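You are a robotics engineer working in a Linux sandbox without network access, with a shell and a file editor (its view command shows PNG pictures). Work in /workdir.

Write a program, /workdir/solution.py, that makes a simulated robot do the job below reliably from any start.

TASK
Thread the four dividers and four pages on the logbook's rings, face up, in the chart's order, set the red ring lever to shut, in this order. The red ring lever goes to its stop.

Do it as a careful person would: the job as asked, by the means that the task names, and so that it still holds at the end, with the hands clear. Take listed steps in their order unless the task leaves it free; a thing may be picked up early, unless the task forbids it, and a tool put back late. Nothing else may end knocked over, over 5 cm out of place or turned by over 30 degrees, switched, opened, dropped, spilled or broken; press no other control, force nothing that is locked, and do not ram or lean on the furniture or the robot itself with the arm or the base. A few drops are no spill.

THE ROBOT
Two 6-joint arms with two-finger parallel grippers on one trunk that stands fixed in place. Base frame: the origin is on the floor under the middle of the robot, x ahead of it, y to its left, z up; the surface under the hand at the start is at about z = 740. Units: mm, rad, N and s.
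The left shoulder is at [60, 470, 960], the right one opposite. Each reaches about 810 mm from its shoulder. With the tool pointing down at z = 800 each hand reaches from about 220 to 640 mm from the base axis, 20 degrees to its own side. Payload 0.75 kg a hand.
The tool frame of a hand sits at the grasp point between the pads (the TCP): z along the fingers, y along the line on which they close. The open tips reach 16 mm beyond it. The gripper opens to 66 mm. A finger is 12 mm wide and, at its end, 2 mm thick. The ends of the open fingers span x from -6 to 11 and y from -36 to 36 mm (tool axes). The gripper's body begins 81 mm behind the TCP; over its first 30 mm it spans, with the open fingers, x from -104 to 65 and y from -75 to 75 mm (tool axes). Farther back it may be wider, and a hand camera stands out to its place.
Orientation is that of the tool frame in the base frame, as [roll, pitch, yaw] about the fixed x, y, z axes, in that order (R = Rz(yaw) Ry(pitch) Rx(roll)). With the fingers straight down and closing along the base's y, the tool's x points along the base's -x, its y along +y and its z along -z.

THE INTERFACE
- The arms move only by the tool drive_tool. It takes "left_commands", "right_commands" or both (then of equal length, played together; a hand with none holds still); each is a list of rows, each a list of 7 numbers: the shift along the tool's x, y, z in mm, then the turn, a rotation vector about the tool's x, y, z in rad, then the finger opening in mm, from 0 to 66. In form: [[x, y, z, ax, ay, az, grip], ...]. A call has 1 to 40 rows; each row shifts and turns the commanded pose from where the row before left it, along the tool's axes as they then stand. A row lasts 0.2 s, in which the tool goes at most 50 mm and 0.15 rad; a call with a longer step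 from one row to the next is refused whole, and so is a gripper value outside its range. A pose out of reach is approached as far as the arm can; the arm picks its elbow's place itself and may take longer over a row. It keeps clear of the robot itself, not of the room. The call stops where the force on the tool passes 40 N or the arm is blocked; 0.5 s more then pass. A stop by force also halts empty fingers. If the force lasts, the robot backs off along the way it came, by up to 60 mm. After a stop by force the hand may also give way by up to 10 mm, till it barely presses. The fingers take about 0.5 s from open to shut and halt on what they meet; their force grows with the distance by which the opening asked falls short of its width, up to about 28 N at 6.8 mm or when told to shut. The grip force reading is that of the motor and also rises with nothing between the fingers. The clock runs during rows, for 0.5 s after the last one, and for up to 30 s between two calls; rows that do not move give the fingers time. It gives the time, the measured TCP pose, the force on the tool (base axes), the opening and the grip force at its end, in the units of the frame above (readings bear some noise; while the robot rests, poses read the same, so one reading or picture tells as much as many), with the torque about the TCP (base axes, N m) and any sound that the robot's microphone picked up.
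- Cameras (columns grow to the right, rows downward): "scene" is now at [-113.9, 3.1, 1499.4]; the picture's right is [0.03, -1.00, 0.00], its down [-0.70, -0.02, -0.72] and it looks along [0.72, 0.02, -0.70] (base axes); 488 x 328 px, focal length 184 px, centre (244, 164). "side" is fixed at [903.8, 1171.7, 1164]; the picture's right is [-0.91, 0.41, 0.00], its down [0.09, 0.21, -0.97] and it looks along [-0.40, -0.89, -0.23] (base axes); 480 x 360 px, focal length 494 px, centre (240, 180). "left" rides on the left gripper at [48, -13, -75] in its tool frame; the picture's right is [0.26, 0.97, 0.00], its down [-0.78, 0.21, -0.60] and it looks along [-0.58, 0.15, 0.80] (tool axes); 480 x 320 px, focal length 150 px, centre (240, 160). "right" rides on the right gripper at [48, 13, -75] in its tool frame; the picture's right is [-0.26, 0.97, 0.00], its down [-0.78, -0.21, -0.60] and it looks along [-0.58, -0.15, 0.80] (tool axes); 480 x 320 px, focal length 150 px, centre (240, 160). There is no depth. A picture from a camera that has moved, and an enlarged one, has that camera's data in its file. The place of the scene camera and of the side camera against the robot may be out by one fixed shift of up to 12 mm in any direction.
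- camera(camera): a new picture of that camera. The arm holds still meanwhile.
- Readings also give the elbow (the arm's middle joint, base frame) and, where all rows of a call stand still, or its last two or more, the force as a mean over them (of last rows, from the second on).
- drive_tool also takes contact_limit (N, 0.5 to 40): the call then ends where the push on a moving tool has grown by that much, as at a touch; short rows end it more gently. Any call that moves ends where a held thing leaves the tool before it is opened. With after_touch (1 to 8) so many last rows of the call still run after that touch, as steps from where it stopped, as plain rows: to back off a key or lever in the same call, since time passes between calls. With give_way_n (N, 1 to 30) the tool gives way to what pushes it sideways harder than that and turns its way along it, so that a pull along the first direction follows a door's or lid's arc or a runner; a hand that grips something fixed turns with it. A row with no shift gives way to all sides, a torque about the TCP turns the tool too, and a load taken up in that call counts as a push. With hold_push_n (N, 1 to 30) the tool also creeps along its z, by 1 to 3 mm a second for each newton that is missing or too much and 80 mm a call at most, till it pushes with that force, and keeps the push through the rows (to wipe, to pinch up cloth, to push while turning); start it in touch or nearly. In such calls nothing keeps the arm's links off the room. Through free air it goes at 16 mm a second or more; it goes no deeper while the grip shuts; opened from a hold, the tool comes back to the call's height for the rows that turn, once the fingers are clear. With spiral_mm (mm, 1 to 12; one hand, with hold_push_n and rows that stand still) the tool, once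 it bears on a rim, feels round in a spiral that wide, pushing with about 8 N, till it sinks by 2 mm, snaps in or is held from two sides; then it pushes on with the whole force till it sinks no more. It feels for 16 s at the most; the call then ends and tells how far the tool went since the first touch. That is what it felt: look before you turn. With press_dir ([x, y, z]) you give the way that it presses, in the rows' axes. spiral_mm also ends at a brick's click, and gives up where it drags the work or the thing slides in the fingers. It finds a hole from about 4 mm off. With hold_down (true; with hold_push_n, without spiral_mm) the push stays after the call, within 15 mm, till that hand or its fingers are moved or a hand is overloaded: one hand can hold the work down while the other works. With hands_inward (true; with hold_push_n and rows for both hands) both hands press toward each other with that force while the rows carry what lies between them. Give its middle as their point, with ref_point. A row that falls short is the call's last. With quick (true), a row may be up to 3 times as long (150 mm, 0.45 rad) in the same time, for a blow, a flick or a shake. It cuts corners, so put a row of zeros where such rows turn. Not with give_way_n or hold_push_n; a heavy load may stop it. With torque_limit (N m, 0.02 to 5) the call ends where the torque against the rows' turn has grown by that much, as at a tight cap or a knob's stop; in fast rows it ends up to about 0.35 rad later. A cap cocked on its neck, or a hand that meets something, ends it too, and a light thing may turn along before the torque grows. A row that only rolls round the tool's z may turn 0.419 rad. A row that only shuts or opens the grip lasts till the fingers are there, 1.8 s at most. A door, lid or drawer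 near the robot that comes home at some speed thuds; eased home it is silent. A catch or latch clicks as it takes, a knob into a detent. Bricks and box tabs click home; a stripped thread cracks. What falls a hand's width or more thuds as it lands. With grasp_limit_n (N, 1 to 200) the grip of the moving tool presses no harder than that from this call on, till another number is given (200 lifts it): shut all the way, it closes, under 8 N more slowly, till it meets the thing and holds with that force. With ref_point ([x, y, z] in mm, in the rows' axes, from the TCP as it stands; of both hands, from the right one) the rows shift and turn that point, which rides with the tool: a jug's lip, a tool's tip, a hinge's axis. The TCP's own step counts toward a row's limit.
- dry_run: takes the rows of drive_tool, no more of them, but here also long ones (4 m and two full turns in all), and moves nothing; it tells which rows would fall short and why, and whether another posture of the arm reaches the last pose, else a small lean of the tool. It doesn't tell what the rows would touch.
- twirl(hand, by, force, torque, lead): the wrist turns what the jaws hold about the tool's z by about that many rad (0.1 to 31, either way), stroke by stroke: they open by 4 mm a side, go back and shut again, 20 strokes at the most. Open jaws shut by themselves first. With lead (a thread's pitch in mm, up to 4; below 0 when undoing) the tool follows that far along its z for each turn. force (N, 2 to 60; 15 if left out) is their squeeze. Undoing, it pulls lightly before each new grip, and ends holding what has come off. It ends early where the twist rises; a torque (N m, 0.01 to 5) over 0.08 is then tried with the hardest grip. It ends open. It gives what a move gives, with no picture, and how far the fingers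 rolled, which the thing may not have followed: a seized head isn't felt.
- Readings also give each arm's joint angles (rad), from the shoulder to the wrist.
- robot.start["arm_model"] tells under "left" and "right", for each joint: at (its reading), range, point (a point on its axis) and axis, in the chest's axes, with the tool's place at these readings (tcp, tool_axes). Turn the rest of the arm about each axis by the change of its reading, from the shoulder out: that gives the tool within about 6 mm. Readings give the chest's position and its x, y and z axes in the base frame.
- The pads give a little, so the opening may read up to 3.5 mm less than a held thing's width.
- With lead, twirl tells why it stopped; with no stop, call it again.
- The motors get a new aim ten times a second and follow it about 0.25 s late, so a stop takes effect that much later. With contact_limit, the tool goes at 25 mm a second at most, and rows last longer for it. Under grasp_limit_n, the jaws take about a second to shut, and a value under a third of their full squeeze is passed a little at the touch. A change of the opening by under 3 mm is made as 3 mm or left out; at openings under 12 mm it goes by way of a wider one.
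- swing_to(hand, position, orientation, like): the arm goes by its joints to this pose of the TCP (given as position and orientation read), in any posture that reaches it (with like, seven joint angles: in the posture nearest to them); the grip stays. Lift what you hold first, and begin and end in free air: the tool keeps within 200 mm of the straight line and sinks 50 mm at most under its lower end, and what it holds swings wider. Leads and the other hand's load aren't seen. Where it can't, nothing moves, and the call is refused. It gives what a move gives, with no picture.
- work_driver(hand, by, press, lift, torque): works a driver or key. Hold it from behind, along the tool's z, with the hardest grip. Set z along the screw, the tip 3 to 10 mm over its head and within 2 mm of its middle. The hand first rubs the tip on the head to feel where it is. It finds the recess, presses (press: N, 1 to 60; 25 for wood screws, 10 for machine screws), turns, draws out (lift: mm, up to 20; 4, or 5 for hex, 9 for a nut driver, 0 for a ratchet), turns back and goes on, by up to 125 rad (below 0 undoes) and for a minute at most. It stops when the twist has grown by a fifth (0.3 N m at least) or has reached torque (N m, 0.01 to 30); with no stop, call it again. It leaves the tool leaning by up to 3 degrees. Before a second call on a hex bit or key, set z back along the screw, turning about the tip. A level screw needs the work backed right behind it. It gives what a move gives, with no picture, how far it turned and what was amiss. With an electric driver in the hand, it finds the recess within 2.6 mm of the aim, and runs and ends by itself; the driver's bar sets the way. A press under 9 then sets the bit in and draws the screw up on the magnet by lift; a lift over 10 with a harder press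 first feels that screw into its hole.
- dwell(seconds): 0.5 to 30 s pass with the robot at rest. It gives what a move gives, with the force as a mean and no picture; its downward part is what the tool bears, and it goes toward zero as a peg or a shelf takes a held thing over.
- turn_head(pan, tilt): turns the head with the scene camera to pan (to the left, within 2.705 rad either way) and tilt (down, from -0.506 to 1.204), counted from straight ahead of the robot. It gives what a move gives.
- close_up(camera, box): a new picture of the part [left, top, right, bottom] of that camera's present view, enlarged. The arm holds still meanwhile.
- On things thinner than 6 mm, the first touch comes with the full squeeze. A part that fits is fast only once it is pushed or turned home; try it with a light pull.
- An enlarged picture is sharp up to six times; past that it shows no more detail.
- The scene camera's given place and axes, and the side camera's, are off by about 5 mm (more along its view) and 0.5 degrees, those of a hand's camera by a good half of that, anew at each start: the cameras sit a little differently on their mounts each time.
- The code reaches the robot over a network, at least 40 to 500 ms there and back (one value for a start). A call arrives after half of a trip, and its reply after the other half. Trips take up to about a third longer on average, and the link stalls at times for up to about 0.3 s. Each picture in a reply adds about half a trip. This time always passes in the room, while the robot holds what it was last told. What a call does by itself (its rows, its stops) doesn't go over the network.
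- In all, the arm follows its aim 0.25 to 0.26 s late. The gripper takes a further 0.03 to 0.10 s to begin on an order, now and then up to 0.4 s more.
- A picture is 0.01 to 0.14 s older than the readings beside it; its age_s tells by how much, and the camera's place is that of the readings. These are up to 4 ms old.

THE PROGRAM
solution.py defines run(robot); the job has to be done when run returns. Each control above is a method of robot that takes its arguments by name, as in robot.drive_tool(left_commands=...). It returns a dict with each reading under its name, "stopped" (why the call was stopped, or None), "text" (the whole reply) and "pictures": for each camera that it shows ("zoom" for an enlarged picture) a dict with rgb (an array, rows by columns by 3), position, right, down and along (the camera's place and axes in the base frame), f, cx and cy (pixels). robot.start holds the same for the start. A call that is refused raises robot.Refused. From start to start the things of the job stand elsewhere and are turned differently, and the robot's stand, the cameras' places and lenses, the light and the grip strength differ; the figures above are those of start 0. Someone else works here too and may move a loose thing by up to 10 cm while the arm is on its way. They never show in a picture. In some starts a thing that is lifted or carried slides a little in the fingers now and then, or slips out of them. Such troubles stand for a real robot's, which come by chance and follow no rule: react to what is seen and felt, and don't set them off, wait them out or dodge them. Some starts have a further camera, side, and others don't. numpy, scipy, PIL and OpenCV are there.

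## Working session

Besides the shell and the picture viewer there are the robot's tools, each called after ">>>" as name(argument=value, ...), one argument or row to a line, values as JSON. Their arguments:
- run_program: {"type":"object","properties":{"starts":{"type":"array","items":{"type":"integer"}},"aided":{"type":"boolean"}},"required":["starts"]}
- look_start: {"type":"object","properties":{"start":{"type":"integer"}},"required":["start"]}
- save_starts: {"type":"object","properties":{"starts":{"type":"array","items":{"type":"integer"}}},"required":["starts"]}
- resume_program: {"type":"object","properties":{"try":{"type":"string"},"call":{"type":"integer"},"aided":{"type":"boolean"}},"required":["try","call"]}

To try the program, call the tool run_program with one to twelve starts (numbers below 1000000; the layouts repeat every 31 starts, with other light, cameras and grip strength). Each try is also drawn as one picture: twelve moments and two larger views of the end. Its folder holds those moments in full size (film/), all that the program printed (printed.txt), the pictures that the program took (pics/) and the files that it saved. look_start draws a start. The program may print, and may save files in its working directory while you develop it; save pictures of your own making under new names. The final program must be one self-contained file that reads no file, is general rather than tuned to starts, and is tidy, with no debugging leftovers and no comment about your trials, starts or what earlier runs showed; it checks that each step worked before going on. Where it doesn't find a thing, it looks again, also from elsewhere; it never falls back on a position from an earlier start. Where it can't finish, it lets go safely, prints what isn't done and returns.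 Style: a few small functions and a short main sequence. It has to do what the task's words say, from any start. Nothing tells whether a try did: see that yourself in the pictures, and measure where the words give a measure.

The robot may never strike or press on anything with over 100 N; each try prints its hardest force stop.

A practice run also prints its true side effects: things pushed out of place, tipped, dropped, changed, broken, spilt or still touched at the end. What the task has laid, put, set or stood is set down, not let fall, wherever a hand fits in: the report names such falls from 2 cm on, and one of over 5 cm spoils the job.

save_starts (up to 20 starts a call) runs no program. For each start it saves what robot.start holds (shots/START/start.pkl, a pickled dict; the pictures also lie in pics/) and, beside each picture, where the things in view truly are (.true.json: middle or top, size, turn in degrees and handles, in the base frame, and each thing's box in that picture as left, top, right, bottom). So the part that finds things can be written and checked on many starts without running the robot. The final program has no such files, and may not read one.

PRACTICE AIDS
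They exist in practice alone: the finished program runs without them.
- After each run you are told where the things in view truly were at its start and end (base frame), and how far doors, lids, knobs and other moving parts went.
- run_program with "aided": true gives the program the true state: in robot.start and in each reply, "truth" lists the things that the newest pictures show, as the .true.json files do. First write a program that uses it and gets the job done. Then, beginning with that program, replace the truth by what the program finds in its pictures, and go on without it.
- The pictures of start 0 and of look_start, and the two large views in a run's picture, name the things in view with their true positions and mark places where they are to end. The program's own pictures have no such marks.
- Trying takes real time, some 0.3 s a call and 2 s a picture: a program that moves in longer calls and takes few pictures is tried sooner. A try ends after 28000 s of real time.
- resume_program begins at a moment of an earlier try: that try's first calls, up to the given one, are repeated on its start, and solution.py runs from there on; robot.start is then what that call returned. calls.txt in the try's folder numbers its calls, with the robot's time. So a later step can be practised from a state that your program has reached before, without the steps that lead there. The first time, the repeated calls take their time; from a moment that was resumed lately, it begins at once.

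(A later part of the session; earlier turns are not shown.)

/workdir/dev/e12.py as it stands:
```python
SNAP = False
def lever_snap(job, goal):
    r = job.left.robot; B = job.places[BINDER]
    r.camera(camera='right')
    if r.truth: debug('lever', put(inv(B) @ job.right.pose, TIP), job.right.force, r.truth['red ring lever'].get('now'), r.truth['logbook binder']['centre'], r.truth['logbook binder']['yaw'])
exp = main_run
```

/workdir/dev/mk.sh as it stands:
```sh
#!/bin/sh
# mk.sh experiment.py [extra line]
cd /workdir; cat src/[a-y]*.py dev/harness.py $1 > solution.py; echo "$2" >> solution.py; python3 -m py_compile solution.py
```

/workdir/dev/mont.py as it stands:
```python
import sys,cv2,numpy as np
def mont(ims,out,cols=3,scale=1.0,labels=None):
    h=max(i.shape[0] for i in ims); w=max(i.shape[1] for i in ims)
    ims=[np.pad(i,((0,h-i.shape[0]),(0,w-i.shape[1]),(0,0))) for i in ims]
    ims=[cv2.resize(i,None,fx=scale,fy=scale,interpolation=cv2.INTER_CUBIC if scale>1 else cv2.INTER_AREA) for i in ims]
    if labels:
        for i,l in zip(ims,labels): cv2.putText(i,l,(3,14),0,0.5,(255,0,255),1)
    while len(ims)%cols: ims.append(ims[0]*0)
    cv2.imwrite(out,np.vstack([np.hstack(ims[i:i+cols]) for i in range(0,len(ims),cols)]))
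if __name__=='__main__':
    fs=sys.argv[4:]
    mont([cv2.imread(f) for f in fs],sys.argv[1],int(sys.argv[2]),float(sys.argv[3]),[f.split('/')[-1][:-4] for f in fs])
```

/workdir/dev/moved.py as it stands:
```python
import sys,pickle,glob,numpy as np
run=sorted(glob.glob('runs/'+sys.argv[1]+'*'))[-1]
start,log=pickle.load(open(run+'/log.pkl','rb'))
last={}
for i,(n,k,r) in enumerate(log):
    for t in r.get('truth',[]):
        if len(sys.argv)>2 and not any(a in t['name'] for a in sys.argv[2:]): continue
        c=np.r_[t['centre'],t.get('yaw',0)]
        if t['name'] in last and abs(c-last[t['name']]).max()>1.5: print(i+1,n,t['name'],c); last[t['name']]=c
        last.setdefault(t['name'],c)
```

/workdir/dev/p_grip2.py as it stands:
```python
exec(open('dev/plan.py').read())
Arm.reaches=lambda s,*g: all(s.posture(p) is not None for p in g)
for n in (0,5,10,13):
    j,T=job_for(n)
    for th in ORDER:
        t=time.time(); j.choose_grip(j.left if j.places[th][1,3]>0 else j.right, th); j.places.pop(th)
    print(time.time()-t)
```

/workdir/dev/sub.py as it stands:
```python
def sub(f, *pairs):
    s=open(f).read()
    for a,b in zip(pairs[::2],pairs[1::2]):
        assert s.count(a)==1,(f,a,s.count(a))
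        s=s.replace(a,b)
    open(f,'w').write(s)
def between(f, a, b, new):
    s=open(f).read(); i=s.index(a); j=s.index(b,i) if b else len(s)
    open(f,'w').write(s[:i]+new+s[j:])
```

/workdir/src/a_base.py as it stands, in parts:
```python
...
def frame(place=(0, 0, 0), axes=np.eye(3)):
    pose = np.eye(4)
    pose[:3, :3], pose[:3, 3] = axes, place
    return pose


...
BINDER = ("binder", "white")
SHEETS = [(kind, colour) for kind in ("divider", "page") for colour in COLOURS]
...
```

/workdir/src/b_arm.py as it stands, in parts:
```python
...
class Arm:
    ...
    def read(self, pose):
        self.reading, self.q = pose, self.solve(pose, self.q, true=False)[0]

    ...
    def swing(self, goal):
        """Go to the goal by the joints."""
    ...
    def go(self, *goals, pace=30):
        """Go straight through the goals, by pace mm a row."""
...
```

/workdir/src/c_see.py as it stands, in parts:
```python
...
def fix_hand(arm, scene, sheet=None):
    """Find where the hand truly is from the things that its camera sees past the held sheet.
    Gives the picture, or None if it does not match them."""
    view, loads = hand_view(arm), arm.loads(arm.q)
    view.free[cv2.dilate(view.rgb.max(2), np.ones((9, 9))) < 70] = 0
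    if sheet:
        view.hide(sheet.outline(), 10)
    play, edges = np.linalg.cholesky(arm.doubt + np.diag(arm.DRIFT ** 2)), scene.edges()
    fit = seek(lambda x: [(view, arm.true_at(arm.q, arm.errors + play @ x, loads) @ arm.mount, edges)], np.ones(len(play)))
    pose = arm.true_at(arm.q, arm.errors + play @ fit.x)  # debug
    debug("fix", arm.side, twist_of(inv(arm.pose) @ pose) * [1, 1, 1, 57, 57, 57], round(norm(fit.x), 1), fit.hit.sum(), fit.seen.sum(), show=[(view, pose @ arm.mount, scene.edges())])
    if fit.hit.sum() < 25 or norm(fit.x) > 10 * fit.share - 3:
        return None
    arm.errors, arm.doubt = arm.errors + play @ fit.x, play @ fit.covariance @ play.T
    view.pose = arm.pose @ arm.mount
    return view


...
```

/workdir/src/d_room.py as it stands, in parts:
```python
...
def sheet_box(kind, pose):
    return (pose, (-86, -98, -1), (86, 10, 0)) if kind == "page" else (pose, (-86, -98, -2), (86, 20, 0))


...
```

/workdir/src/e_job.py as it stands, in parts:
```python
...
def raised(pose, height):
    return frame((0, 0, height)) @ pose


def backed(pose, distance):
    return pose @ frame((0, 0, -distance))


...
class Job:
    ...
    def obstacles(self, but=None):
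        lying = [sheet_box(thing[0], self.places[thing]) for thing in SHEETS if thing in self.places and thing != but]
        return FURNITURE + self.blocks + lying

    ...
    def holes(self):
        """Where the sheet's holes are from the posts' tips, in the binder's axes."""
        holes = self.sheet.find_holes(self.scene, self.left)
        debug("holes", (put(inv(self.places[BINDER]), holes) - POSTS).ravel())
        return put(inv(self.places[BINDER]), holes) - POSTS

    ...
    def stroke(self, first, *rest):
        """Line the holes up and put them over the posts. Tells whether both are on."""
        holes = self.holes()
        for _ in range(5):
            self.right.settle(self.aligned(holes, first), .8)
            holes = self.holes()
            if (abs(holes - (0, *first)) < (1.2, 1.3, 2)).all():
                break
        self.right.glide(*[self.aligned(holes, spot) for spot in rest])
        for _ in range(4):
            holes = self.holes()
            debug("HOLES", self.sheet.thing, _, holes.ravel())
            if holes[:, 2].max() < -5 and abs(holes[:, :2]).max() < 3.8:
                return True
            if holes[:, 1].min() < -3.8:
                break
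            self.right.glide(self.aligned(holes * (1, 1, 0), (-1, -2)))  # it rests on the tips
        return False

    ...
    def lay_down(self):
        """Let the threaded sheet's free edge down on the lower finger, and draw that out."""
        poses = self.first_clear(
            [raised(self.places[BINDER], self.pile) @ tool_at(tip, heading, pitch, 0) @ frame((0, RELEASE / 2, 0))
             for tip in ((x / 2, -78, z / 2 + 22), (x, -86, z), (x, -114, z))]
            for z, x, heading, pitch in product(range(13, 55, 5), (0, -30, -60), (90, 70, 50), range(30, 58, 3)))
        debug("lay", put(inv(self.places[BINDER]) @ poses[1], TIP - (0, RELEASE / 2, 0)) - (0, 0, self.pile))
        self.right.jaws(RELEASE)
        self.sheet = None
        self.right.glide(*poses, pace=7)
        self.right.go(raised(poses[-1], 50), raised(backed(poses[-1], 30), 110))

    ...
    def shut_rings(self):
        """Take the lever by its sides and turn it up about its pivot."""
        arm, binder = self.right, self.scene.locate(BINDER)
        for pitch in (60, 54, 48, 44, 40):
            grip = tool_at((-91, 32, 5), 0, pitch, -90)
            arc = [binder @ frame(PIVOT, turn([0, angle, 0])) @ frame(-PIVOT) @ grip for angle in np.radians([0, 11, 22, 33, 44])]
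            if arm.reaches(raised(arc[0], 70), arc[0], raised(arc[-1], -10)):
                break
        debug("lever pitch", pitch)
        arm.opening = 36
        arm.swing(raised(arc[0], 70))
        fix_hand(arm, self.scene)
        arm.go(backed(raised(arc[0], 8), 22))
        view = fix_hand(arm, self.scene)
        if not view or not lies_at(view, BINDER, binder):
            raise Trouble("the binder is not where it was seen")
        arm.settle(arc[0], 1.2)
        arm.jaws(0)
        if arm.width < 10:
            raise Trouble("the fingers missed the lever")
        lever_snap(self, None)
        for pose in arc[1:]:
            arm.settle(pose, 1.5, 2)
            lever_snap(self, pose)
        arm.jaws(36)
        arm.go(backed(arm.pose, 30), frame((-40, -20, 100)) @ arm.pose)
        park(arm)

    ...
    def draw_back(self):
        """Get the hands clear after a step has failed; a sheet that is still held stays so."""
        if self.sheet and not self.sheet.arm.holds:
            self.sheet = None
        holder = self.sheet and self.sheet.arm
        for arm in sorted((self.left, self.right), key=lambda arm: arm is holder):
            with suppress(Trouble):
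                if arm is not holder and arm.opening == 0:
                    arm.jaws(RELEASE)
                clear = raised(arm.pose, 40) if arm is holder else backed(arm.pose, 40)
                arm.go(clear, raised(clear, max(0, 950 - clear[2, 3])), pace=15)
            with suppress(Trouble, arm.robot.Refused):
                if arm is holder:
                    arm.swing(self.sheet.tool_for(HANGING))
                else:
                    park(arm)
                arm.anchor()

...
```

View /tmp/m.jpg

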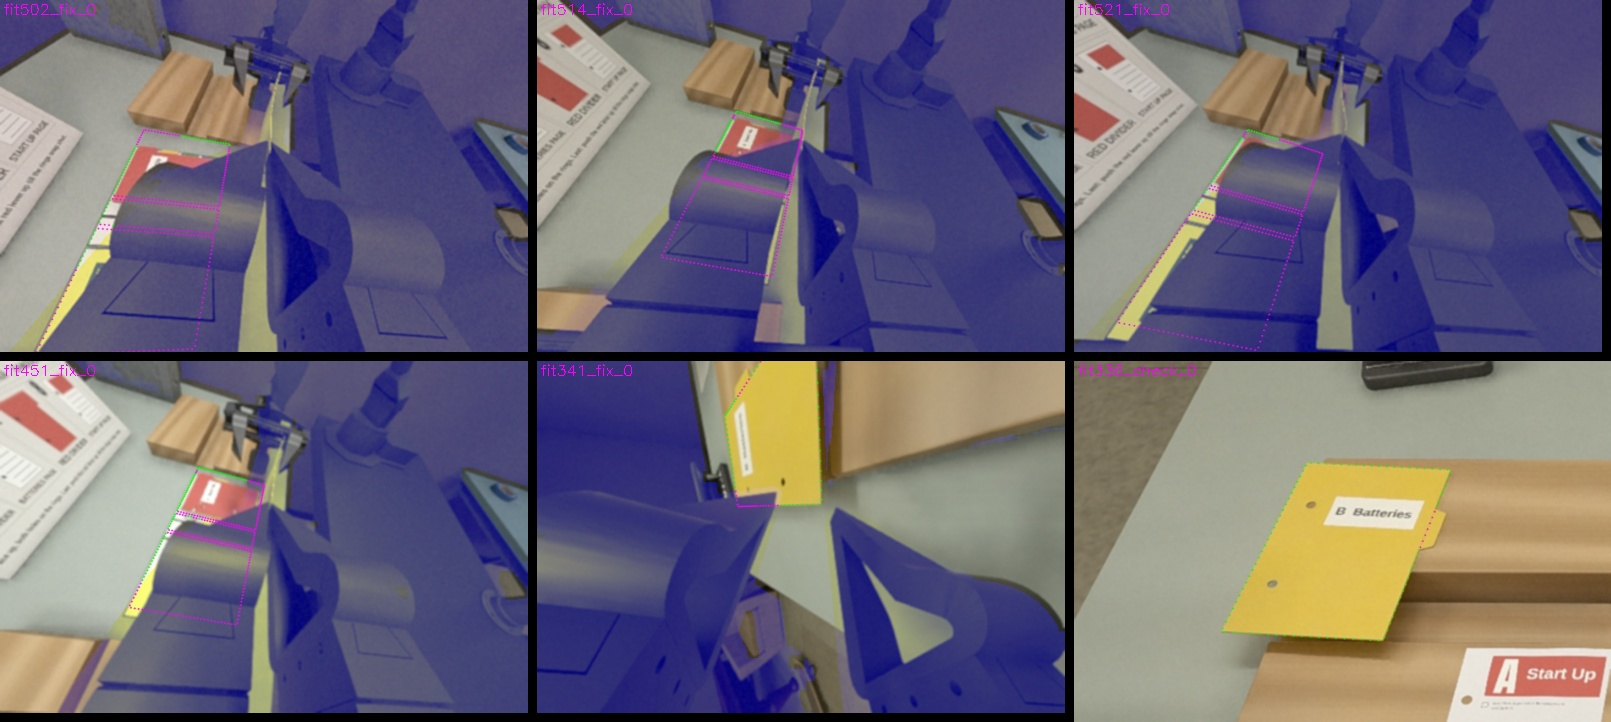

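```bash
cd /workdir && python3 - <<'E'
exec(open('dev/sub.py').read())
sub('src/c_see.py','''    if fit.hit.sum() < 25 or norm''','''    if fit.hit.sum() < (100 if sheet else 25) or norm''')
sub('src/e_job.py',
'''for tip in ((x / 2, -78, z / 2 + 22), (x, -86, z), (x, -114, z))]''','''for tip in ((x / 2, -86, z / 2 + 22), (x, -93, z), (x, -117, z))]''',
'''            if holes[:, 1].min() < -3.8:
''','''            if holes[:, 1].min() < -3.8 or self.sheet.thing[0] == "divider":
''',
'''        arm.go(backed(arm.pose, 30), frame((-40, -20, 100)) @ arm.pose)
''','''        arm.go(backed(arm.pose, 30))
        arm.swing(raised(arc[0], 90))
''',
'''        lying = [sheet_box(thing[0], self.places[thing]) for thing in SHEETS if thing in self.places and thing != but]
''','''        """What a hand has to keep clear of; the overhanging edge of a page gives a little."""
        lying = [sheet_box(kind, raised(pose, -4 * (kind == "page")))
                 for (kind, colour), pose in self.places.items() if (kind, colour) not in (BINDER, but)]
''',
'''        for arm in sorted((self.left, self.right), key=lambda arm: arm is holder):
''','''        for arm in sorted((self.left, self.right), key=lambda arm: arm is holder):
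            arm.doubt += np.diag(arm.SPREAD / 8) ** 2
''')
E
sed -i 's/for n in (0,5,10,13)/for n in (0,5)/' dev/p_grip2.py; python3 dev/p_grip2.py | grep -v "divider.*30.  36.   0.  34.   9.  13.8"; sh dev/mk.sh dev/e12.py
```

```text
grip ('divider', 'blue') [12.  12.   1.  42.  36.   0.  34.   9.  14.3]
grip ('page', 'blue') [ 8.  18.   4.  90.  60.  15.  34.   6.1 12.5]
grip ('page', 'green') [12.  18.   1.  90.  36.  30.  34.   5.4 15.2]
grip ('page', 'yellow') [12.  18.   1.  78.  36.  30.  34.   5.4 16.9]
grip ('page', 'red') [12.  18.   4.  78.  52.  15.  34.   5.6 15.5]
3.5189578533172607
grip ('page', 'blue') [12.  18.   1.  66.  44.  30.  34.   5.9 16. ]
grip ('page', 'green') [12.  15.   1.  66.  36.   0.  26.   8.1 15.6]
grip ('page', 'yellow') [12.  15.   1.  66.  36.   0.  26.   8.1 15.6]
grip ('page', 'red') [12.  15.   1.  66.  36.   0.  26.   8.1 15.6]
3.074007987976074
```

>>> run_program(
  starts=[15,17,27,13,22,20,37,43],
  aided=true,
)

```text
start 15: the program ran to its end; ended at 878 s after 549 calls; force stops 0; side effects: none; picture: runs/031_start15/film.png
truly, at the start (base frame, mm): blue divider middle [506.0, 236.0, 786.0], turned -88.0 degrees; shut down page middle [330.0, -304.0, 762.0], its own corners [[244.0, -254.0, 761.0], [244.0, -362.0, 762.0], [415.0, -362.0, 762.0], [415.0, -254.0, 762.0]], 100% lying open; green divider middle [519.0, -444.0, 786.0], turned -89.0 degrees; cameras page middle [330.0, 386.0, 762.0], its own corners [[245.0, 436.0, 761.0], [245.0, 328.0, 761.0], [416.0, 328.0, 762.0], [416.0, 436.0, 762.0]], 100% lying open; yellow divider middle [491.0, 409.0, 786.0], turned -81.0 degrees; batteries page middle [330.0, -438.0, 762.0], its own corners [[244.0, -388.0, 761.0], [244.0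, -496.0, 761.0], [415.0, -496.0, 762.0], [415.0, -388.0, 762.0]], 100% lying open; red divider middle [518.0, -300.0, 786.0], turned -90.0 degrees; start up page middle [330.0, 252.0, 762.0], its own corners [[245.0, 302.0, 761.0], [245.0, 194.0, 761.0], [416.0, 194.0, 762.0], [416.0, 302.0, 762.0]], 100% lying open; logbook binder middle [455.0, -124.0, 756.0], turned -93.0 degrees; red ring lever middle [371.0, -56.0, 751.0], turned to 45.0 degrees (shut 0.0, open 45.0); logbook ring bow middle [458.0, -47.0, 774.0], turned to 45.0 degrees (shut 0.0, open 45.0); logbook front cover middle [464.0, 81.0, 741.0], turned to -0.0 degrees (shut 90.0, open 0.0); logbook spine middle [459.0, -21.0, 741.0], turned to -0.0 degrees (shut 90.0, open 0.0)
truly, at the end (base frame, mm): blue divider middle [440.0, -138.0, 744.0], turned -97.0 degrees; shut down page middle [442.0, -134.0, 745.0], its own corners [[363.0, -75.0, 745.0], [350.0, -182.0, 745.0], [520.0, -202.0, 745.0], [533.0, -95.0, 745.0]], 100% lying open; green divider middle [441.0, -138.0, 746.0], turned -97.0 degrees; cameras page middle [442.0, -135.0, 747.0], its own corners [[362.0, -76.0, 747.0], [351.0, -183.0, 747.0], [521.0, -202.0, 747.0], [532.0, -94.0, 747.0]], 100% lying open; yellow divider middle [441.0, -138.0, 748.0], turned -97.0 degrees; batteries page middle [444.0, -135.0, 749.0], its own corners [[364.0, -77.0, 749.0], [353.0, -184.0, 749.0], [523.0, -201.0, 749.0], [534.0, -94.0, 749.0]], 100% lying open; red divider middle [445.0, -138.0, 750.0], turned -95.0 degrees; start up page middle [446.0, -135.0, 751.0], its own corners [[364.0, -80.0, 750.0], [357.0, -187.0, 750.0], [528.0, -198.0, 750.0], [535.0, -90.0, 751.0]], 100% lying open; logbook binder middle [445.0, -126.0, 756.0],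 turned -95.0 degrees; red ring lever middle [372.0, -56.0, 761.0], turned to -0.0 degrees (shut 0.0, open 45.0)
truly, parts that move: red ring lever turns from 0 (shut) to 45 (open) degrees: 45 at the start, -0 to 45 on the way, -0 at the end; logbook ring bow turns from 0 (shut) to 45 (open) degrees: 45 at the start, -0 to 45 on the way, -0 at the end; logbook front cover turns from 90 (shut) to 0 (open) degrees: -0 at the start, -0 to 0.8 on the way, -0 at the end; logbook spine turns from 90 (shut) to 0 (open) degrees: -0 at the start, -1.1 to -0 on the way, -0 at the end; hole punch lever turns from 0 (shut) to 16 (open) degrees: -0 at the start, -0 to -0 on the way, -0 at the end
All eight sheets are on the rings, and the rings are shut.

start 17: the program ran to its end; ended at 830 s after 529 calls; force stops 0; side effects: none; picture: runs/031_start17/film.png
truly, at the start (base frame, mm): blue divider middle [510.0, 231.0, 786.0], turned -83.0 degrees; shut down page middle [330.0, -304.0, 762.0], its own corners [[244.0, -254.0, 761.0], [244.0, -362.0, 762.0], [415.0, -362.0, 762.0], [415.0, -254.0, 762.0]], 100% lying open; green divider middle [507.0, -453.0, 786.0], turned -92.0 degrees; cameras page middle [330.0, 386.0, 762.0], its own corners [[245.0, 436.0, 761.0], [245.0, 328.0, 761.0], [416.0, 328.0, 762.0], [416.0, 436.0, 762.0]], 100% lying open; yellow divider middle [512.0, 400.0, 786.0], turned -89.0 degrees; batteries page middle [330.0, -438.0, 762.0], its own corners [[244.0, -388.0, 761.0], [244.0, -496.0, 761.0], [415.0, -496.0, 762.0], [415.0, -388.0, 762.0]], 100% lying open; red divider middle [506.0, -287.0, 786.0], turned -86.0 degrees; start up page middle [330.0, 252.0, 762.0], its own corners [[245.0, 302.0, 761.0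], [245.0, 194.0, 761.0], [416.0, 194.0, 762.0], [416.0, 302.0, 762.0]], 100% lying open; logbook binder middle [440.0, -111.0, 756.0], turned -88.0 degrees; red ring lever middle [351.0, -51.0, 751.0], turned to 45.0 degrees (shut 0.0, open 45.0); logbook ring bow middle [437.0, -35.0, 774.0], turned to 45.0 degrees (shut 0.0, open 45.0); logbook front cover middle [432.0, 94.0, 741.0], turned to -0.0 degrees (shut 90.0, open 0.0); logbook spine middle [436.0, -9.0, 741.0], turned to -0.0 degrees (shut 90.0, open 0.0)
truly, at the end (base frame, mm): blue divider middle [428.0, -124.0, 744.0], turned -93.0 degrees; shut down page middle [429.0, -120.0, 745.0], its own corners [[346.0, -67.0, 745.0], [342.0, -174.0, 745.0], [512.0, -182.0, 745.0], [517.0, -74.0, 745.0]], 100% lying open; green divider middle [428.0, -125.0, 746.0], turned -93.0 degrees; cameras page middle [295.0, -25.0, 762.0], its own corners [[208.0, 18.0, 740.0], [215.0, -88.0, 758.0], [381.0, -73.0, 789.0], [379.0, 16.0, 740.0]], 99% lying open; yellow divider middle [512.0, 400.0, 786.0], turned -89.0 degrees; batteries page middle [330.0, -438.0, 762.0], its own corners [[244.0, -388.0, 761.0], [244.0, -496.0, 761.0], [415.0, -496.0, 762.0], [415.0, -388.0, 762.0]], 100% lying open; red divider middle [506.0, -287.0, 786.0], turned -86.0 degrees; start up page middle [330.0, 252.0, 762.0], its own corners [[245.0, 302.0, 761.0], [245.0, 194.0, 761.0], [416.0, 194.0, 762.0], [416.0, 302.0, 762.0]], 100% lying open; logbook binder middle [432.0, -112.0, 756.0], turned -90.0 degrees; red ring lever middle [345.0, -48.0, 751.0], turned to 45.0 degrees (shut 0.0, open 45.0); box file middle [755.0, -550.0, 920.0], turned -90.0 degrees
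truly, parts that move: red ring lever turns from 0 (shut) to 45 (open) degrees: 45 at the start, 45 to 45 on the way, 45 at the end; logbook ring bow turns from 0 (shut) to 45 (open) degrees: 45 at the start, 45 to 45 on the way, 45 at the end; logbook front cover turns from 90 (shut) to 0 (open) degrees: -0 at the start, -0 to -0 on the way, -0 at the end; logbook spine turns from 90 (shut) to 0 (open) degrees: -0 at the start, -0 to -0 on the way, -0 at the end; hole punch lever turns from 0 (shut) to 16 (open) degrees: -0 at the start, -0 to -0 on the way, -0 at the end
trying again, because its holes are not to be seen 202
trying again, because its holes are not to be seen 245
trying again, because its holes are not to be seen 360
trying again, because its holes are not to be seen 398
trying again, because its holes are not to be seen 436
trying again, because its holes are not to be seen 474
trying again, because its holes are not to be seen 512
Stopped, because no try worked. Not done: the green page, the yellow divider, the yellow page, the red divider, the red page, the ring lever.

start 27: the program ran to its end; ended at 945 s after 550 calls; force stops 0; side effects: none; picture: runs/031_start27/film.png
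truly, at the start (base frame, mm): blue divider middle [499.0, 244.0, 786.0], turned -91.0 degrees; shut down page middle [330.0, -304.0, 762.0], its own corners [[244.0, -254.0, 761.0], [244.0, -362.0, 762.0], [415.0, -362.0, 762.0], [415.0, -254.0, 762.0]], 100% lying open; green divider middle [511.0, -465.0, 786.0], turned -95.0 degrees; cameras page middle [330.0, 386.0, 762.0], its own corners [[245.0, 436.0, 761.0], [245.0, 328.0, 761.0], [416.0, 328.0, 762.0], [416.0, 436.0, 762.0]], 100% lying open; yellow divider middle [493.0, 402.0, 786.0], turned -93.0 degrees; batteries page middle [330.0, -438.0, 762.0], its own corners [[244.0, -388.0, 761.0], [244.0, -496.0, 761.0], [415.0, -496.0, 762.0], [415.0, -388.0, 762.0]], 100% lying open; red divider middle [505.0, -303.0, 786.0], turned -88.0 degrees; start up page middle [330.0, 252.0, 762.0], its own corners [[245.0, 302.0, 761.0], [245.0, 194.0, 761.0], [416.0, 194.0, 762.0], [416.0, 302.0, 762.0]], 100% lying open; logbook binder middle [436.0, -127.0, 756.0], turned -95.0 degrees; red ring lever middle [356.0, -55.0, 751.0], turned to 45.0 degrees (shut 0.0, open 45.0); logbook front cover middle [456.0, 77.0, 741.0], turned to -0.0 degrees (shut 90.0, open 0.0); logbook ring bow middle [444.0, -50.0, 774.0], turned to 45.0 degrees (shut 0.0, open 45.0); logbook spine middle [446.0, -25.0, 741.0], turned to -0.0 degrees (shut 90.0, open 0.0)
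truly, at the end (base frame, mm): blue divider middle [432.0, -135.0, 744.0], turned -98.0 degrees; shut down page middle [434.0, -132.0, 745.0], its own corners [[357.0, -70.0, 745.0], [341.0, -177.0, 745.0], [510.0, -201.0, 745.0], [526.0, -94.0, 745.0]], 100% lying open; green divider middle [433.0, -136.0, 746.0], turned -98.0 degrees; cameras page middle [434.0, -132.0, 747.0], its own corners [[356.0, -70.0, 747.0], [341.0, -177.0, 747.0], [510.0, -201.0, 747.0], [526.0, -94.0, 747.0]], 100% lying open; yellow divider middle [432.0, -136.0, 748.0], turned -98.0 degrees; batteries page middle [290.0, -1.0, 745.0], its own corners [[204.0, 49.0, 740.0], [204.0, -59.0, 741.0], [373.0, -59.0, 762.0], [375.0, 48.0, 747.0]], 100% lying open; red divider middle [505.0, -303.0, 786.0], turned -88.0 degrees; start up page middle [330.0, 252.0, 762.0], its own corners [[245.0, 302.0, 761.0], [245.0, 194.0, 761.0], [416.0, 194.0, 762.0], [416.0, 302.0, 762.0]], 100% lying open; logbook binder middle [437.0, -124.0, 756.0], turned -96.0 degrees; red ring lever middle [357.0, -52.0, 751.0], turned to 45.0 degrees (shut 0.0, open 45.0); box file middle [755.0, -550.0, 920.0], turned -90.0 degrees
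truly, parts that move: red ring lever turns from 0 (shut) to 45 (open) degrees: 45 at the start, 45 to 45 on the way, 45 at the end; logbook front cover turns from 90 (shut) to 0 (open) degrees: -0 at the start, -0 to -0 on the way, -0 at the end; logbook ring bow turns from 0 (shut) to 45 (open) degrees: 45 at the start, 45 to 45 on the way, 45 at the end; logbook spine turns from 90 (shut) to 0 (open) degrees: -0 at the start, -0 to -0 on the way, -0 at the end; hole punch lever turns from 0 (shut) to 16 (open) degrees: -0 at the start, -0 to -0 on the way, -0 at the end
trying again, because its holes are not to be seen 378
trying again, because its holes are not to be seen 417
trying again, because its holes are not to be seen 456
trying again, because its holes are not to be seen 494
trying again, because its holes are not to be seen 533
Stopped, because no try worked. Not done: the yellow page, the red divider, the red page, the ring lever.

start 13: the program ran to its end; ended at 918 s after 560 calls; force stops 0; side effects: none; picture: runs/031_start13/film.png
truly, at the start (base frame, mm): blue divider middle [568.0, 240.0, 786.0], turned -90.0 degrees; shut down page middle [380.0, -304.0, 762.0], its own corners [[294.0, -254.0, 761.0], [294.0, -362.0, 762.0], [465.0, -362.0, 762.0], [465.0, -254.0, 762.0]], 100% lying open; green divider middle [557.0, -461.0, 786.0], turned -86.0 degrees; cameras page middle [380.0, 386.0, 762.0], its own corners [[295.0, 436.0, 761.0], [295.0, 328.0, 761.0], [466.0, 328.0, 762.0], [466.0, 436.0, 762.0]], 100% lying open; yellow divider middle [549.0, 395.0, 786.0], turned -82.0 degrees; batteries page middle [380.0, -438.0, 762.0], its own corners [[294.0, -388.0, 761.0], [294.0, -496.0, 761.0], [465.0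, -496.0, 762.0], [465.0, -388.0, 762.0]], 100% lying open; red divider middle [568.0, -300.0, 786.0], turned -90.0 degrees; start up page middle [380.0, 252.0, 762.0], its own corners [[295.0, 302.0, 761.0], [295.0, 194.0, 761.0], [466.0, 194.0, 762.0], [466.0, 302.0, 762.0]], 100% lying open; logbook binder middle [485.0, -135.0, 756.0], turned -89.0 degrees; red ring lever middle [397.0, -73.0, 751.0], turned to 45.0 degrees (shut 0.0, open 45.0); logbook front cover middle [480.0, 71.0, 741.0], turned to -0.0 degrees (shut 90.0, open 0.0); logbook ring bow middle [483.0, -58.0, 774.0], turned to 45.0 degrees (shut 0.0, open 45.0); logbook spine middle [482.0, -32.0, 741.0], turned to -0.0 degrees (shut 90.0, open 0.0)
truly, at the end (base frame, mm): blue divider middle [457.0, -147.0, 744.0], turned -97.0 degrees; shut down page middle [460.0, -143.0, 745.0], its own corners [[380.0, -84.0, 745.0], [369.0, -191.0, 745.0], [539.0, -209.0, 745.0], [550.0, -102.0, 745.0]], 100% lying open; green divider middle [458.0, -147.0, 746.0], turned -96.0 degrees; cameras page middle [463.0, -143.0, 747.0], its own corners [[380.0, -90.0, 747.0], [375.0, -197.0, 747.0], [546.0, -205.0, 747.0], [551.0, -97.0, 747.0]], 100% lying open; yellow divider middle [461.0, -148.0, 748.0], turned -94.0 degrees; batteries page middle [463.0, -143.0, 749.0], its own corners [[381.0, -87.0, 749.0], [373.0, -195.0, 749.0], [544.0, -206.0, 749.0], [551.0, -99.0, 749.0]], 100% lying open; red divider middle [462.0, -148.0, 750.0], turned -94.0 degrees; start up page middle [462.0, -144.0, 751.0], its own corners [[381.0, -87.0, 751.0], [372.0, -194.0, 750.0], [542.0, -209.0, 750.0], [552.0, -102.0, 751.0]], 100% lying open; logbook binder middle [462.0, -135.0, 756.0], turned -95.0 degrees;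 red ring lever middle [389.0, -65.0, 761.0], turned to -0.0 degrees (shut 0.0, open 45.0)
truly, parts that move: red ring lever turns from 0 (shut) to 45 (open) degrees: 45 at the start, -0 to 45 on the way, -0 at the end; logbook front cover turns from 90 (shut) to 0 (open) degrees: -0 at the start, -0 to 1.5 on the way, -0 at the end; logbook ring bow turns from 0 (shut) to 45 (open) degrees: 45 at the start, -0 to 45 on the way, -0 at the end; logbook spine turns from 90 (shut) to 0 (open) degrees: -0 at the start, -2 to -0 on the way, -0 at the end; hole punch lever turns from 0 (shut) to 16 (open) degrees: -0 at the start, -0 to -0 on the way, -0 at the end
All eight sheets are on the rings, and the rings are shut.

start 22: the program ran to its end; ended at 1122 s after 566 calls; force stops 0; side effects: none; picture: runs/031_start22/film.png
truly, at the start (base frame, mm): blue divider middle [565.0, 267.0, 786.0], turned -92.0 degrees; shut down page middle [380.0, -254.0, 762.0], its own corners [[295.0, -204.0, 761.0], [294.0, -312.0, 762.0], [465.0, -312.0, 762.0], [465.0, -204.0, 762.0]], 100% lying open; green divider middle [548.0, -413.0, 786.0], turned -88.0 degrees; cameras page middle [380.0, 436.0, 762.0], its own corners [[295.0, 486.0, 761.0], [295.0, 378.0, 761.0], [465.0, 378.0, 762.0], [465.0, 486.0, 762.0]], 100% lying open; yellow divider middle [549.0, 445.0, 786.0], turned -98.0 degrees; batteries page middle [380.0, -388.0, 762.0], its own corners [[295.0, -338.0, 761.0], [295.0, -446.0, 761.0], [465.0, -446.0, 762.0], [465.0, -338.0, 762.0]], 100% lying open; red divider middle [545.0, -245.0, 786.0], turned -92.0 degrees; start up page middle [380.0, 302.0, 762.0], its own corners [[295.0, 352.0, 761.0], [295.0, 244.0, 761.0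], [465.0, 244.0, 762.0], [465.0, 352.0, 762.0]], 100% lying open; logbook binder middle [509.0, -63.0, 756.0], turned -85.0 degrees; red ring lever middle [418.0, -7.0, 751.0], turned to 45.0 degrees (shut 0.0, open 45.0); logbook front cover middle [493.0, 141.0, 741.0], turned to -0.0 degrees (shut 90.0, open 0.0); logbook ring bow middle [503.0, 13.0, 774.0], turned to 45.0 degrees (shut 0.0, open 45.0); logbook spine middle [501.0, 39.0, 741.0], turned to -0.0 degrees (shut 90.0, open 0.0); filing chart middle [787.0, 84.0, 873.0], turned -84.0 degrees
truly, at the end (base frame, mm): blue divider middle [507.0, -74.0, 744.0], turned -86.0 degrees; shut down page middle [508.0, -71.0, 745.0], its own corners [[421.0, -24.0, 745.0], [425.0, -132.0, 745.0], [596.0, -125.0, 745.0], [592.0, -17.0, 745.0]], 100% lying open; green divider middle [506.0, -74.0, 746.0], turned -87.0 degrees; cameras page middle [508.0, -69.0, 747.0], its own corners [[419.0, -25.0, 747.0], [427.0, -133.0, 747.0], [598.0, -120.0, 747.0], [590.0, -13.0, 747.0]], 100% lying open; yellow divider middle [507.0, -75.0, 748.0], turned -87.0 degrees; batteries page middle [508.0, -69.0, 749.0], its own corners [[419.0, -25.0, 749.0], [426.0, -133.0, 749.0], [597.0, -121.0, 749.0], [589.0, -13.0, 749.0]], 100% lying open; red divider middle [506.0, -76.0, 750.0], turned -87.0 degrees; start up page middle [507.0, -70.0, 751.0], its own corners [[418.0, -26.0, 751.0], [425.0, -133.0, 750.0], [595.0, -123.0, 750.0], [589.0, -15.0, 751.0]], 100% lying open; logbook binder middle [507.0, -63.0, 756.0], turned -86.0 degrees; red ring lever middle [425.0, -4.0, 761.0], turned to -0.0 degrees (shut 0.0, open 45.0)
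truly, parts that move: red ring lever turns from 0 (shut) to 45 (open) degrees: 45 at the start, -0 to 45 on the way, -0 at the end; logbook front cover turns from 90 (shut) to 0 (open) degrees: -0 at the start, -0 to 2.1 on the way, -0 at the end; logbook ring bow turns from 0 (shut) to 45 (open) degrees: 45 at the start, -0 to 45 on the way, -0 at the end; logbook spine turns from 90 (shut) to 0 (open) degrees: -0 at the start, -2.9 to -0 on the way, -0 at the end; hole punch lever turns from 0 (shut) to 16 (open) degrees: -0 at the start, -0 to -0 on the way, -0 at the end
All eight sheets are on the rings, and the rings are shut.

start 20: the program ran to its end; ended at 819 s after 499 calls; force stops 0; side effects: none; picture: runs/031_start20/film.png
truly, at the start (base frame, mm): blue divider middle [572.0, 173.0, 786.0], turned -90.0 degrees; shut down page middle [380.0, -354.0, 762.0], its own corners [[294.0, -304.0, 761.0], [294.0, -412.0, 762.0], [465.0, -412.0, 762.0], [465.0, -304.0, 762.0]], 100% lying open; green divider middle [546.0, -517.0, 786.0], turned -97.0 degrees; cameras page middle [380.0, 336.0, 762.0], its own corners [[295.0, 386.0, 761.0], [295.0, 278.0, 761.0], [466.0, 278.0, 762.0], [466.0, 386.0, 762.0]], 100% lying open; yellow divider middle [549.0, 345.0, 786.0], turned -96.0 degrees; batteries page middle [380.0, -488.0, 762.0], its own corners [[294.0, -438.0, 761.0], [294.0, -546.0, 761.0], [465.0, -546.0, 762.0], [465.0, -438.0, 762.0]], 100% lying open; red divider middle [568.0, -350.0, 786.0], turned -90.0 degrees; start up page middle [380.0, 202.0, 762.0], its own corners [[295.0, 252.0, 761.0], [295.0, 144.0, 761.0], [466.0, 144.0, 762.0], [466.0, 252.0, 762.0]], 100% lying open; logbook binder middle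 [439.0, -184.0, 756.0], turned -94.0 degrees; red ring lever middle [357.0, -114.0, 751.0], turned to 45.0 degrees (shut 0.0, open 45.0); logbook front cover middle [455.0, 20.0, 741.0], turned to -0.0 degrees (shut 90.0, open 0.0); logbook ring bow middle [445.0, -108.0, 774.0], turned to 45.0 degrees (shut 0.0, open 45.0); logbook spine middle [447.0, -82.0, 741.0], turned to -0.0 degrees (shut 90.0, open 0.0)
truly, at the end (base frame, mm): blue divider middle [382.0, -201.0, 744.0], turned -107.0 degrees; shut down page middle [385.0, -197.0, 745.0], its own corners [[318.0, -124.0, 745.0], [286.0, -228.0, 745.0], [450.0, -278.0, 745.0], [481.0, -174.0, 745.0]], 100% lying open; green divider middle [382.0, -201.0, 746.0], turned -107.0 degrees; cameras page middle [283.0, -14.0, 740.0], its own corners [[196.0, 31.0, 728.0], [202.0, -77.0, 730.0], [372.0, -67.0, 743.0], [365.0, 41.0, 744.0]], 100% lying open; yellow divider middle [549.0, 345.0, 786.0], turned -96.0 degrees; batteries page middle [380.0, -488.0, 762.0], its own corners [[294.0, -438.0, 761.0], [294.0, -546.0, 761.0], [465.0, -546.0, 762.0], [465.0, -438.0, 762.0]], 100% lying open; red divider middle [568.0, -350.0, 786.0], turned -90.0 degrees; start up page middle [380.0, 202.0, 762.0], its own corners [[295.0, 252.0, 761.0], [295.0, 144.0, 761.0], [466.0, 144.0, 762.0], [466.0, 252.0, 762.0]], 100% lying open; logbook binder middle [389.0, -190.0, 756.0], turned -105.0 degrees; red ring lever middle [321.0, -106.0, 751.0], turned to 45.0 degrees (shut 0.0, open 45.0); logbook ring bow middle [409.0, -116.0, 774.0], turned to 45.0 degrees (shut 0.0, open 45.0)
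truly, parts that move: red ring lever turns from 0 (shut) to 45 (open) degrees: 45 at the start, 45 to 45 on the way, 45 at the end; logbook front cover turns from 90 (shut) to 0 (open) degrees: -0 at the start, -0 to -0 on the way, -0 at the end; logbook ring bow turns from 0 (shut) to 45 (open) degrees: 45 at the start, 45 to 45 on the way, 45 at the end; logbook spine turns from 90 (shut) to 0 (open) degrees: -0 at the start, -0 to -0 on the way, -0 at the end; hole punch lever turns from 0 (shut) to 16 (open) degrees: -0 at the start, -0 to -0 on the way, -0 at the end
trying again, because it is not where it was seen 220
trying again, because its holes are not to be seen 276
trying again, because there is no room for the hand beside the binder 332
trying again, because there is no room for the hand beside the binder 385
trying again, because there is no room for the hand beside the binder 433
trying again, because there is no room for the hand beside the binder 482
Stopped, because no try worked. Not done: the green page, the yellow divider, the yellow page, the red divider, the red page, the ring lever.

start 37: the program ran to its end; ended at 793 s after 534 calls; force stops 0; side effects: none; picture: runs/031_start37/film.png
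truly, at the start (base frame, mm): blue divider middle [552.0, 281.0, 786.0], turned -85.0 degrees; shut down page middle [380.0, -254.0, 762.0], its own corners [[294.0, -204.0, 761.0], [294.0, -312.0, 762.0], [465.0, -312.0, 762.0], [465.0, -204.0, 762.0]], 100% lying open; green divider middle [561.0, -409.0, 786.0], turned -83.0 degrees; cameras page middle [380.0, 436.0, 762.0], its own corners [[295.0, 486.0, 761.0], [295.0, 378.0, 761.0], [466.0, 378.0, 762.0], [466.0, 486.0, 762.0]], 100% lying open; yellow divider middle [547.0, 449.0, 786.0], turned -81.0 degrees; batteries page middle [380.0, -388.0, 762.0], its own corners [[294.0, -338.0, 761.0], [294.0, -446.0, 761.0], [465.0, -446.0, 762.0], [465.0, -338.0, 762.0]], 100% lying open; red divider middle [568.0, -250.0, 786.0], turned -90.0 degrees; start up page middle [380.0, 302.0, 762.0], its own corners [[295.0, 352.0, 761.0], [295.0, 244.0, 761.0], [466.0, 244.0, 762.0], [466.0, 352.0, 762.0]], 100% lying open; logbook binder middle [437.0, -65.0, 756.0], turned -101.0 degrees; red ring lever middle [363.0, 14.0, 751.0], turned to 45.0 degrees (shut 0.0, open 45.0); logbook ring bow middle [451.0, 11.0, 774.0], turned to 45.0 degrees (shut 0.0, open 45.0); logbook spine middle [456.0, 36.0, 741.0], turned to -0.0 degrees (shut 90.0, open 0.0); logbook front cover middle [475.0, 137.0, 741.0], turned to -0.0 degrees (shut 90.0, open 0.0); filing chart middle [795.0, -40.0, 873.0], turned -84.0 degrees
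truly, at the end (base frame, mm): blue divider middle [435.0, -77.0, 744.0], turned -102.0 degrees; shut down page middle [436.0, -72.0, 745.0], its own corners [[361.0, -8.0, 745.0], [342.0, -114.0, 745.0], [510.0, -145.0, 745.0], [530.0, -39.0, 745.0]], 100% lying open; green divider middle [433.0, -76.0, 746.0], turned -101.0 degrees; cameras page middle [436.0, -75.0, 747.0], its own corners [[361.0, -10.0, 747.0], [342.0, -116.0, 747.0], [510.0, -147.0, 747.0], [529.0, -41.0, 747.0]], 100% lying open; yellow divider middle [433.0, -77.0, 748.0], turned -102.0 degrees; batteries page middle [435.0, -74.0, 749.0], its own corners [[362.0, -8.0, 749.0], [340.0, -113.0, 749.0], [507.0, -149.0, 749.0], [529.0, -43.0, 749.0]], 100% lying open; red divider middle [434.0, -79.0, 750.0], turned -101.0 degrees; start up page middle [436.0, -75.0, 751.0], its own corners [[363.0, -8.0, 749.0], [340.0, -114.0, 751.0], [508.0, -149.0, 750.0], [530.0, -43.0, 751.0]], 100% lying open; logbook binder middle [437.0, -65.0, 756.0], turned -101.0 degrees; red ring lever middle [372.0, 13.0, 761.0], turned to -0.0 degrees (shut 0.0, open 45.0)
truly, parts that move: red ring lever turns from 0 (shut) to 45 (open) degrees: 45 at the start, -0 to 45 on the way, -0 at the end; logbook ring bow turns from 0 (shut) to 45 (open) degrees: 45 at the start, -0 to 45 on the way, -0 at the end; logbook spine turns from 90 (shut) to 0 (open) degrees: -0 at the start, -2.1 to -0 on the way, -0 at the end; logbook front cover turns from 90 (shut) to 0 (open) degrees: -0 at the start, -0 to 1.6 on the way, -0 at the end; hole punch lever turns from 0 (shut) to 16 (open) degrees: -0 at the start, -0 to -0 on the way, -0 at the end
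All eight sheets are on the rings, and the rings are shut.

start 43: the program ran to its end; ended at 1226 s after 842 calls; force stops 0; side effects: none; picture: runs/031_start43/film.png
truly, at the start (base frame, mm): blue divider middle [568.0, 290.0, 786.0], turned -90.0 degrees; shut down page middle [380.0, -254.0, 762.0], its own corners [[294.0, -204.0, 761.0], [294.0, -312.0, 762.0], [465.0, -312.0, 762.0], [465.0, -204.0, 762.0]], 100% lying open; green divider middle [549.0, -404.0, 786.0], turned -92.0 degrees; cameras page middle [380.0, 436.0, 762.0], its own corners [[295.0, 486.0, 761.0], [295.0, 378.0, 761.0], [466.0, 378.0, 762.0], [466.0, 486.0, 762.0]], 100% lying open; yellow divider middle [550.0, 443.0, 786.0], turned -97.0 degrees; batteries page middle [380.0, -388.0, 762.0], its own corners [[294.0, -338.0, 761.0], [294.0, -446.0, 761.0], [465.0, -446.0, 762.0], [465.0, -338.0, 762.0]], 100% lying open; red divider middle [568.0, -250.0, 786.0], turned -90.0 degrees; start up page middle [380.0, 302.0, 762.0], its own corners [[295.0, 352.0, 761.0], [295.0, 244.0, 761.0], [466.0, 244.0, 762.0], [466.0, 352.0, 762.0]], 100% lying open; logbook binder middle [517.0, -75.0, 756.0], turned -90.0 degrees; red ring lever middle [430.0, -10.0, 751.0], turned to 45.0 degrees (shut 0.0, open 45.0); logbook front cover middle [517.0, 131.0, 741.0], turned to -0.0 degrees (shut 90.0, open 0.0); logbook ring bow middle [517.0, 2.0, 774.0], turned to 45.0 degrees (shut 0.0, open 45.0); logbook spine middle [517.0, 28.0, 741.0], turned to -0.0 degrees (shut 90.0, open 0.0)
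truly, at the end (base frame, mm): blue divider middle [483.0, -76.0, 744.0], turned -101.0 degrees; shut down page middle [486.0, -73.0, 745.0], its own corners [[411.0, -9.0, 745.0], [391.0, -115.0, 745.0], [559.0, -146.0, 745.0], [579.0, -40.0, 745.0]], 100% lying open; green divider middle [483.0, -76.0, 746.0], turned -101.0 degrees; cameras page middle [485.0, -73.0, 747.0], its own corners [[408.0, -10.0, 747.0], [391.0, -117.0, 747.0], [560.0, -144.0, 747.0], [577.0, -37.0, 747.0]], 100% lying open; yellow divider middle [486.0, -76.0, 748.0], turned -99.0 degrees; batteries page middle [485.0, -73.0, 749.0], its own corners [[410.0, -9.0, 749.0], [391.0, -115.0, 749.0], [559.0, -145.0, 749.0], [578.0, -39.0, 749.0]], 100% lying open; red divider middle [483.0, -77.0, 750.0], turned -100.0 degrees; start up page middle [267.0, 1.0, 737.0], its own corners [[180.0, 38.0, 714.0], [195.0, -69.0, 719.0], [360.0, -44.0, 740.0], [344.0, 62.0, 740.0]], 100% lying open; logbook binder middle [488.0, -66.0, 756.0], turned -99.0 degrees; red ring lever middle [412.0, 11.0, 751.0], turned to 45.0 degrees (shut 0.0, open 45.0)
truly, parts that move: red ring lever turns from 0 (shut) to 45 (open) degrees: 45 at the start, 45 to 45 on the way, 45 at the end; logbook front cover turns from 90 (shut) to 0 (open) degrees: -0 at the start, -0 to -0 on the way, -0 at the end; logbook ring bow turns from 0 (shut) to 45 (open) degrees: 45 at the start, 45 to 45 on the way, 45 at the end; logbook spine turns from 90 (shut) to 0 (open) degrees: -0 at the start, -0 to -0 on the way, -0 at the end; hole punch lever turns from 0 (shut) to 16 (open) degrees: -0 at the start, -0 to -0 on the way, -0 at the end
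trying again, because its holes are not to be seen 371
trying again, because its holes are not to be seen 410
trying again, because its holes are not to be seen 449
trying again, because its holes are not to be seen 673
trying again, because it is not to be seen in the fingers 711
trying again, because its holes are not to be seen 749
trying again, because its holes are not to be seen 788
trying again, because its holes are not to be seen 825
Stopped, because no try worked. Not done: the red page, the ring lever.
```

```bash
cd /workdir; for s in 15 13 20 43; do echo == $s; python3 dev/moved.py 031_start$s binder | awk '{printf "%s:%s,%s,%s  ", $1,$6,$7,$9}'; echo; grep " lay " runs/031_start$s/dbg.txt | tr -s ' ' | tr '\n' ' '; echo; done; for a in "17 202" "17 360" "27 378" "20 276" "43 371" "43 673" "43 749"; do set -- $a; echo $a $(grep -E "^$2 " runs/031_start$1/dbg.txt | tr -s ' '| cut -d' ' -f2- ); done; python3 dev/mont.py /tmp/m.jpg 4 0.42 runs/031_start17/fit{202,360}_sheet* runs/031_start27/fit378_sheet* runs/031_start20/fit276_sheet* runs/031_start43/fit{371,673}_sheet*
```

```text
== 15
67:444.,-127.,-95.]  538:443.,-125.,-95.]  539:445.,-125.,-95.]  
65 lay [-60. -93. 13.] 134 lay [-30. -93. 13.] 203 lay [-30. -93. 13.] 258 lay [-30. -93. 13.] 311 lay [-30. -93. 13.] 392 lay [-30. -93. 13.] 452 lay [ 0. -93. 13.] 513 lay [ 0. -93. 13.] 
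== 13
219:464.,-133.,-94.]  322:464.,-135.,-94.]  544:463.,-137.,-94.]  545:464.,-133.,-94.]  547:463.,-136.,-94.]  
61 lay [-30. -93. 18.] 140 lay [-30. -93. 18.] 217 lay [-30. -93. 18.] 271 lay [ 0. -93. 13.] 330 lay [ 0. -93. 13.] 407 lay [ 0. -93. 13.] 470 lay [ 0. -93. 13.] 525 lay [ 0. -93. 13.] 
== 20
63:428.,-188.,-97.]  208:387.,-187.,-108.]  497:389.,-190.,-105.]  
61 lay [-60. -93. 13.] 134 lay [-60. -93. 13.] 206 lay [-60. -93. 13.] 
== 43
59:-73.,756.,  63:-74.,756.,  201:-65.,756.,  
61 lay [-60. -93. 13.] 133 lay [-30. -93. 13.] 199 lay [-30. -93. 13.] 257 lay [ -0. -93. 13.] 314 lay [ -0. -93. 13.] 523 lay [ -0. -93. 13.] 610 lay [ 0. -93. 13.] 
17 202 binder [ 0.7 -0.3 0. 0.1 -0.2 0.3] 0.93 sheet [ 0.1 0.5 0.1 0. -0. -0. -0. -0. 0. -0. ] 0.8 rims [-0.4 -0.7 1.4 -4.3 -3.7 5.8] [[13, 8], [11, 4]]
17 360 binder [ 0. 0.1 0. 0.2 -0. 0.7] 0.91 sheet [-1.3 2.2 2.8 1.9 2.3 -1.6 -0.7 -4.4 -3.9 -0.4] 0.89 rims [ 0.9 0.3 0.3 -0.4 -0.2 -0.1] [[16, 0], [9, 16]]
27 378 binder [ 0. 0. -0. -0.1 0.1 0.7] 0.92 sheet [ 0. 3.5 3.1 8. 6.9 -6.7 -17.9 -4. -0.9 0.2] 0.73 rims [ 1.3 -0.3 -0.6 0.8 0.1 -0.3] [[15, 4], [13, 11]]
20 276 binder [-0. -0. -0. -0.1 0. 0.4] 0.91 sheet [ -1.1 0.2 -0.9 13.1 -7.2 -0.5 -11.5 -2.9 2.5 1.6] 0.69 rims [ 1. -0.1 0.4 -2.5 -1.7 2.6] [[16, 8], [10, 4]]
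43 371 binder [ 0. 0. -0. -0. 0.4 0.4] 0.96 sheet [-4.3 1.3 4.9 16. 7.2 -2.9 -7.5 0.7 -0.3 0.8] 0.55 rims [1.7 3.2 5.1 1.3 0.9 0.1] [[7, 0], [16, 16]]
43 673 binder [ 0. 0. 0. -0. 0.2 0.2] 0.91 sheet [ 0.8 -0.2 -0.3 7.5 5.3 -5.5 -6. -0.2 -1.2 9.6] 0.52 rims [-0.4 -0. -0.5 -0. 0.5 7.5] [[16, 16], [16, 5]]
43 749 binder [ 0. -0. -0. -0. 0.3 0.5] 0.91 sheet [ -5.2 2.3 3.7 17.1 4.9 -5.3 -10. -1.8 -1.5 -2. ] 0.63 rims [ 4.2 -1.6 4.8 0.5 0.4 0.2] [[6, 0], [16, 16]]
```

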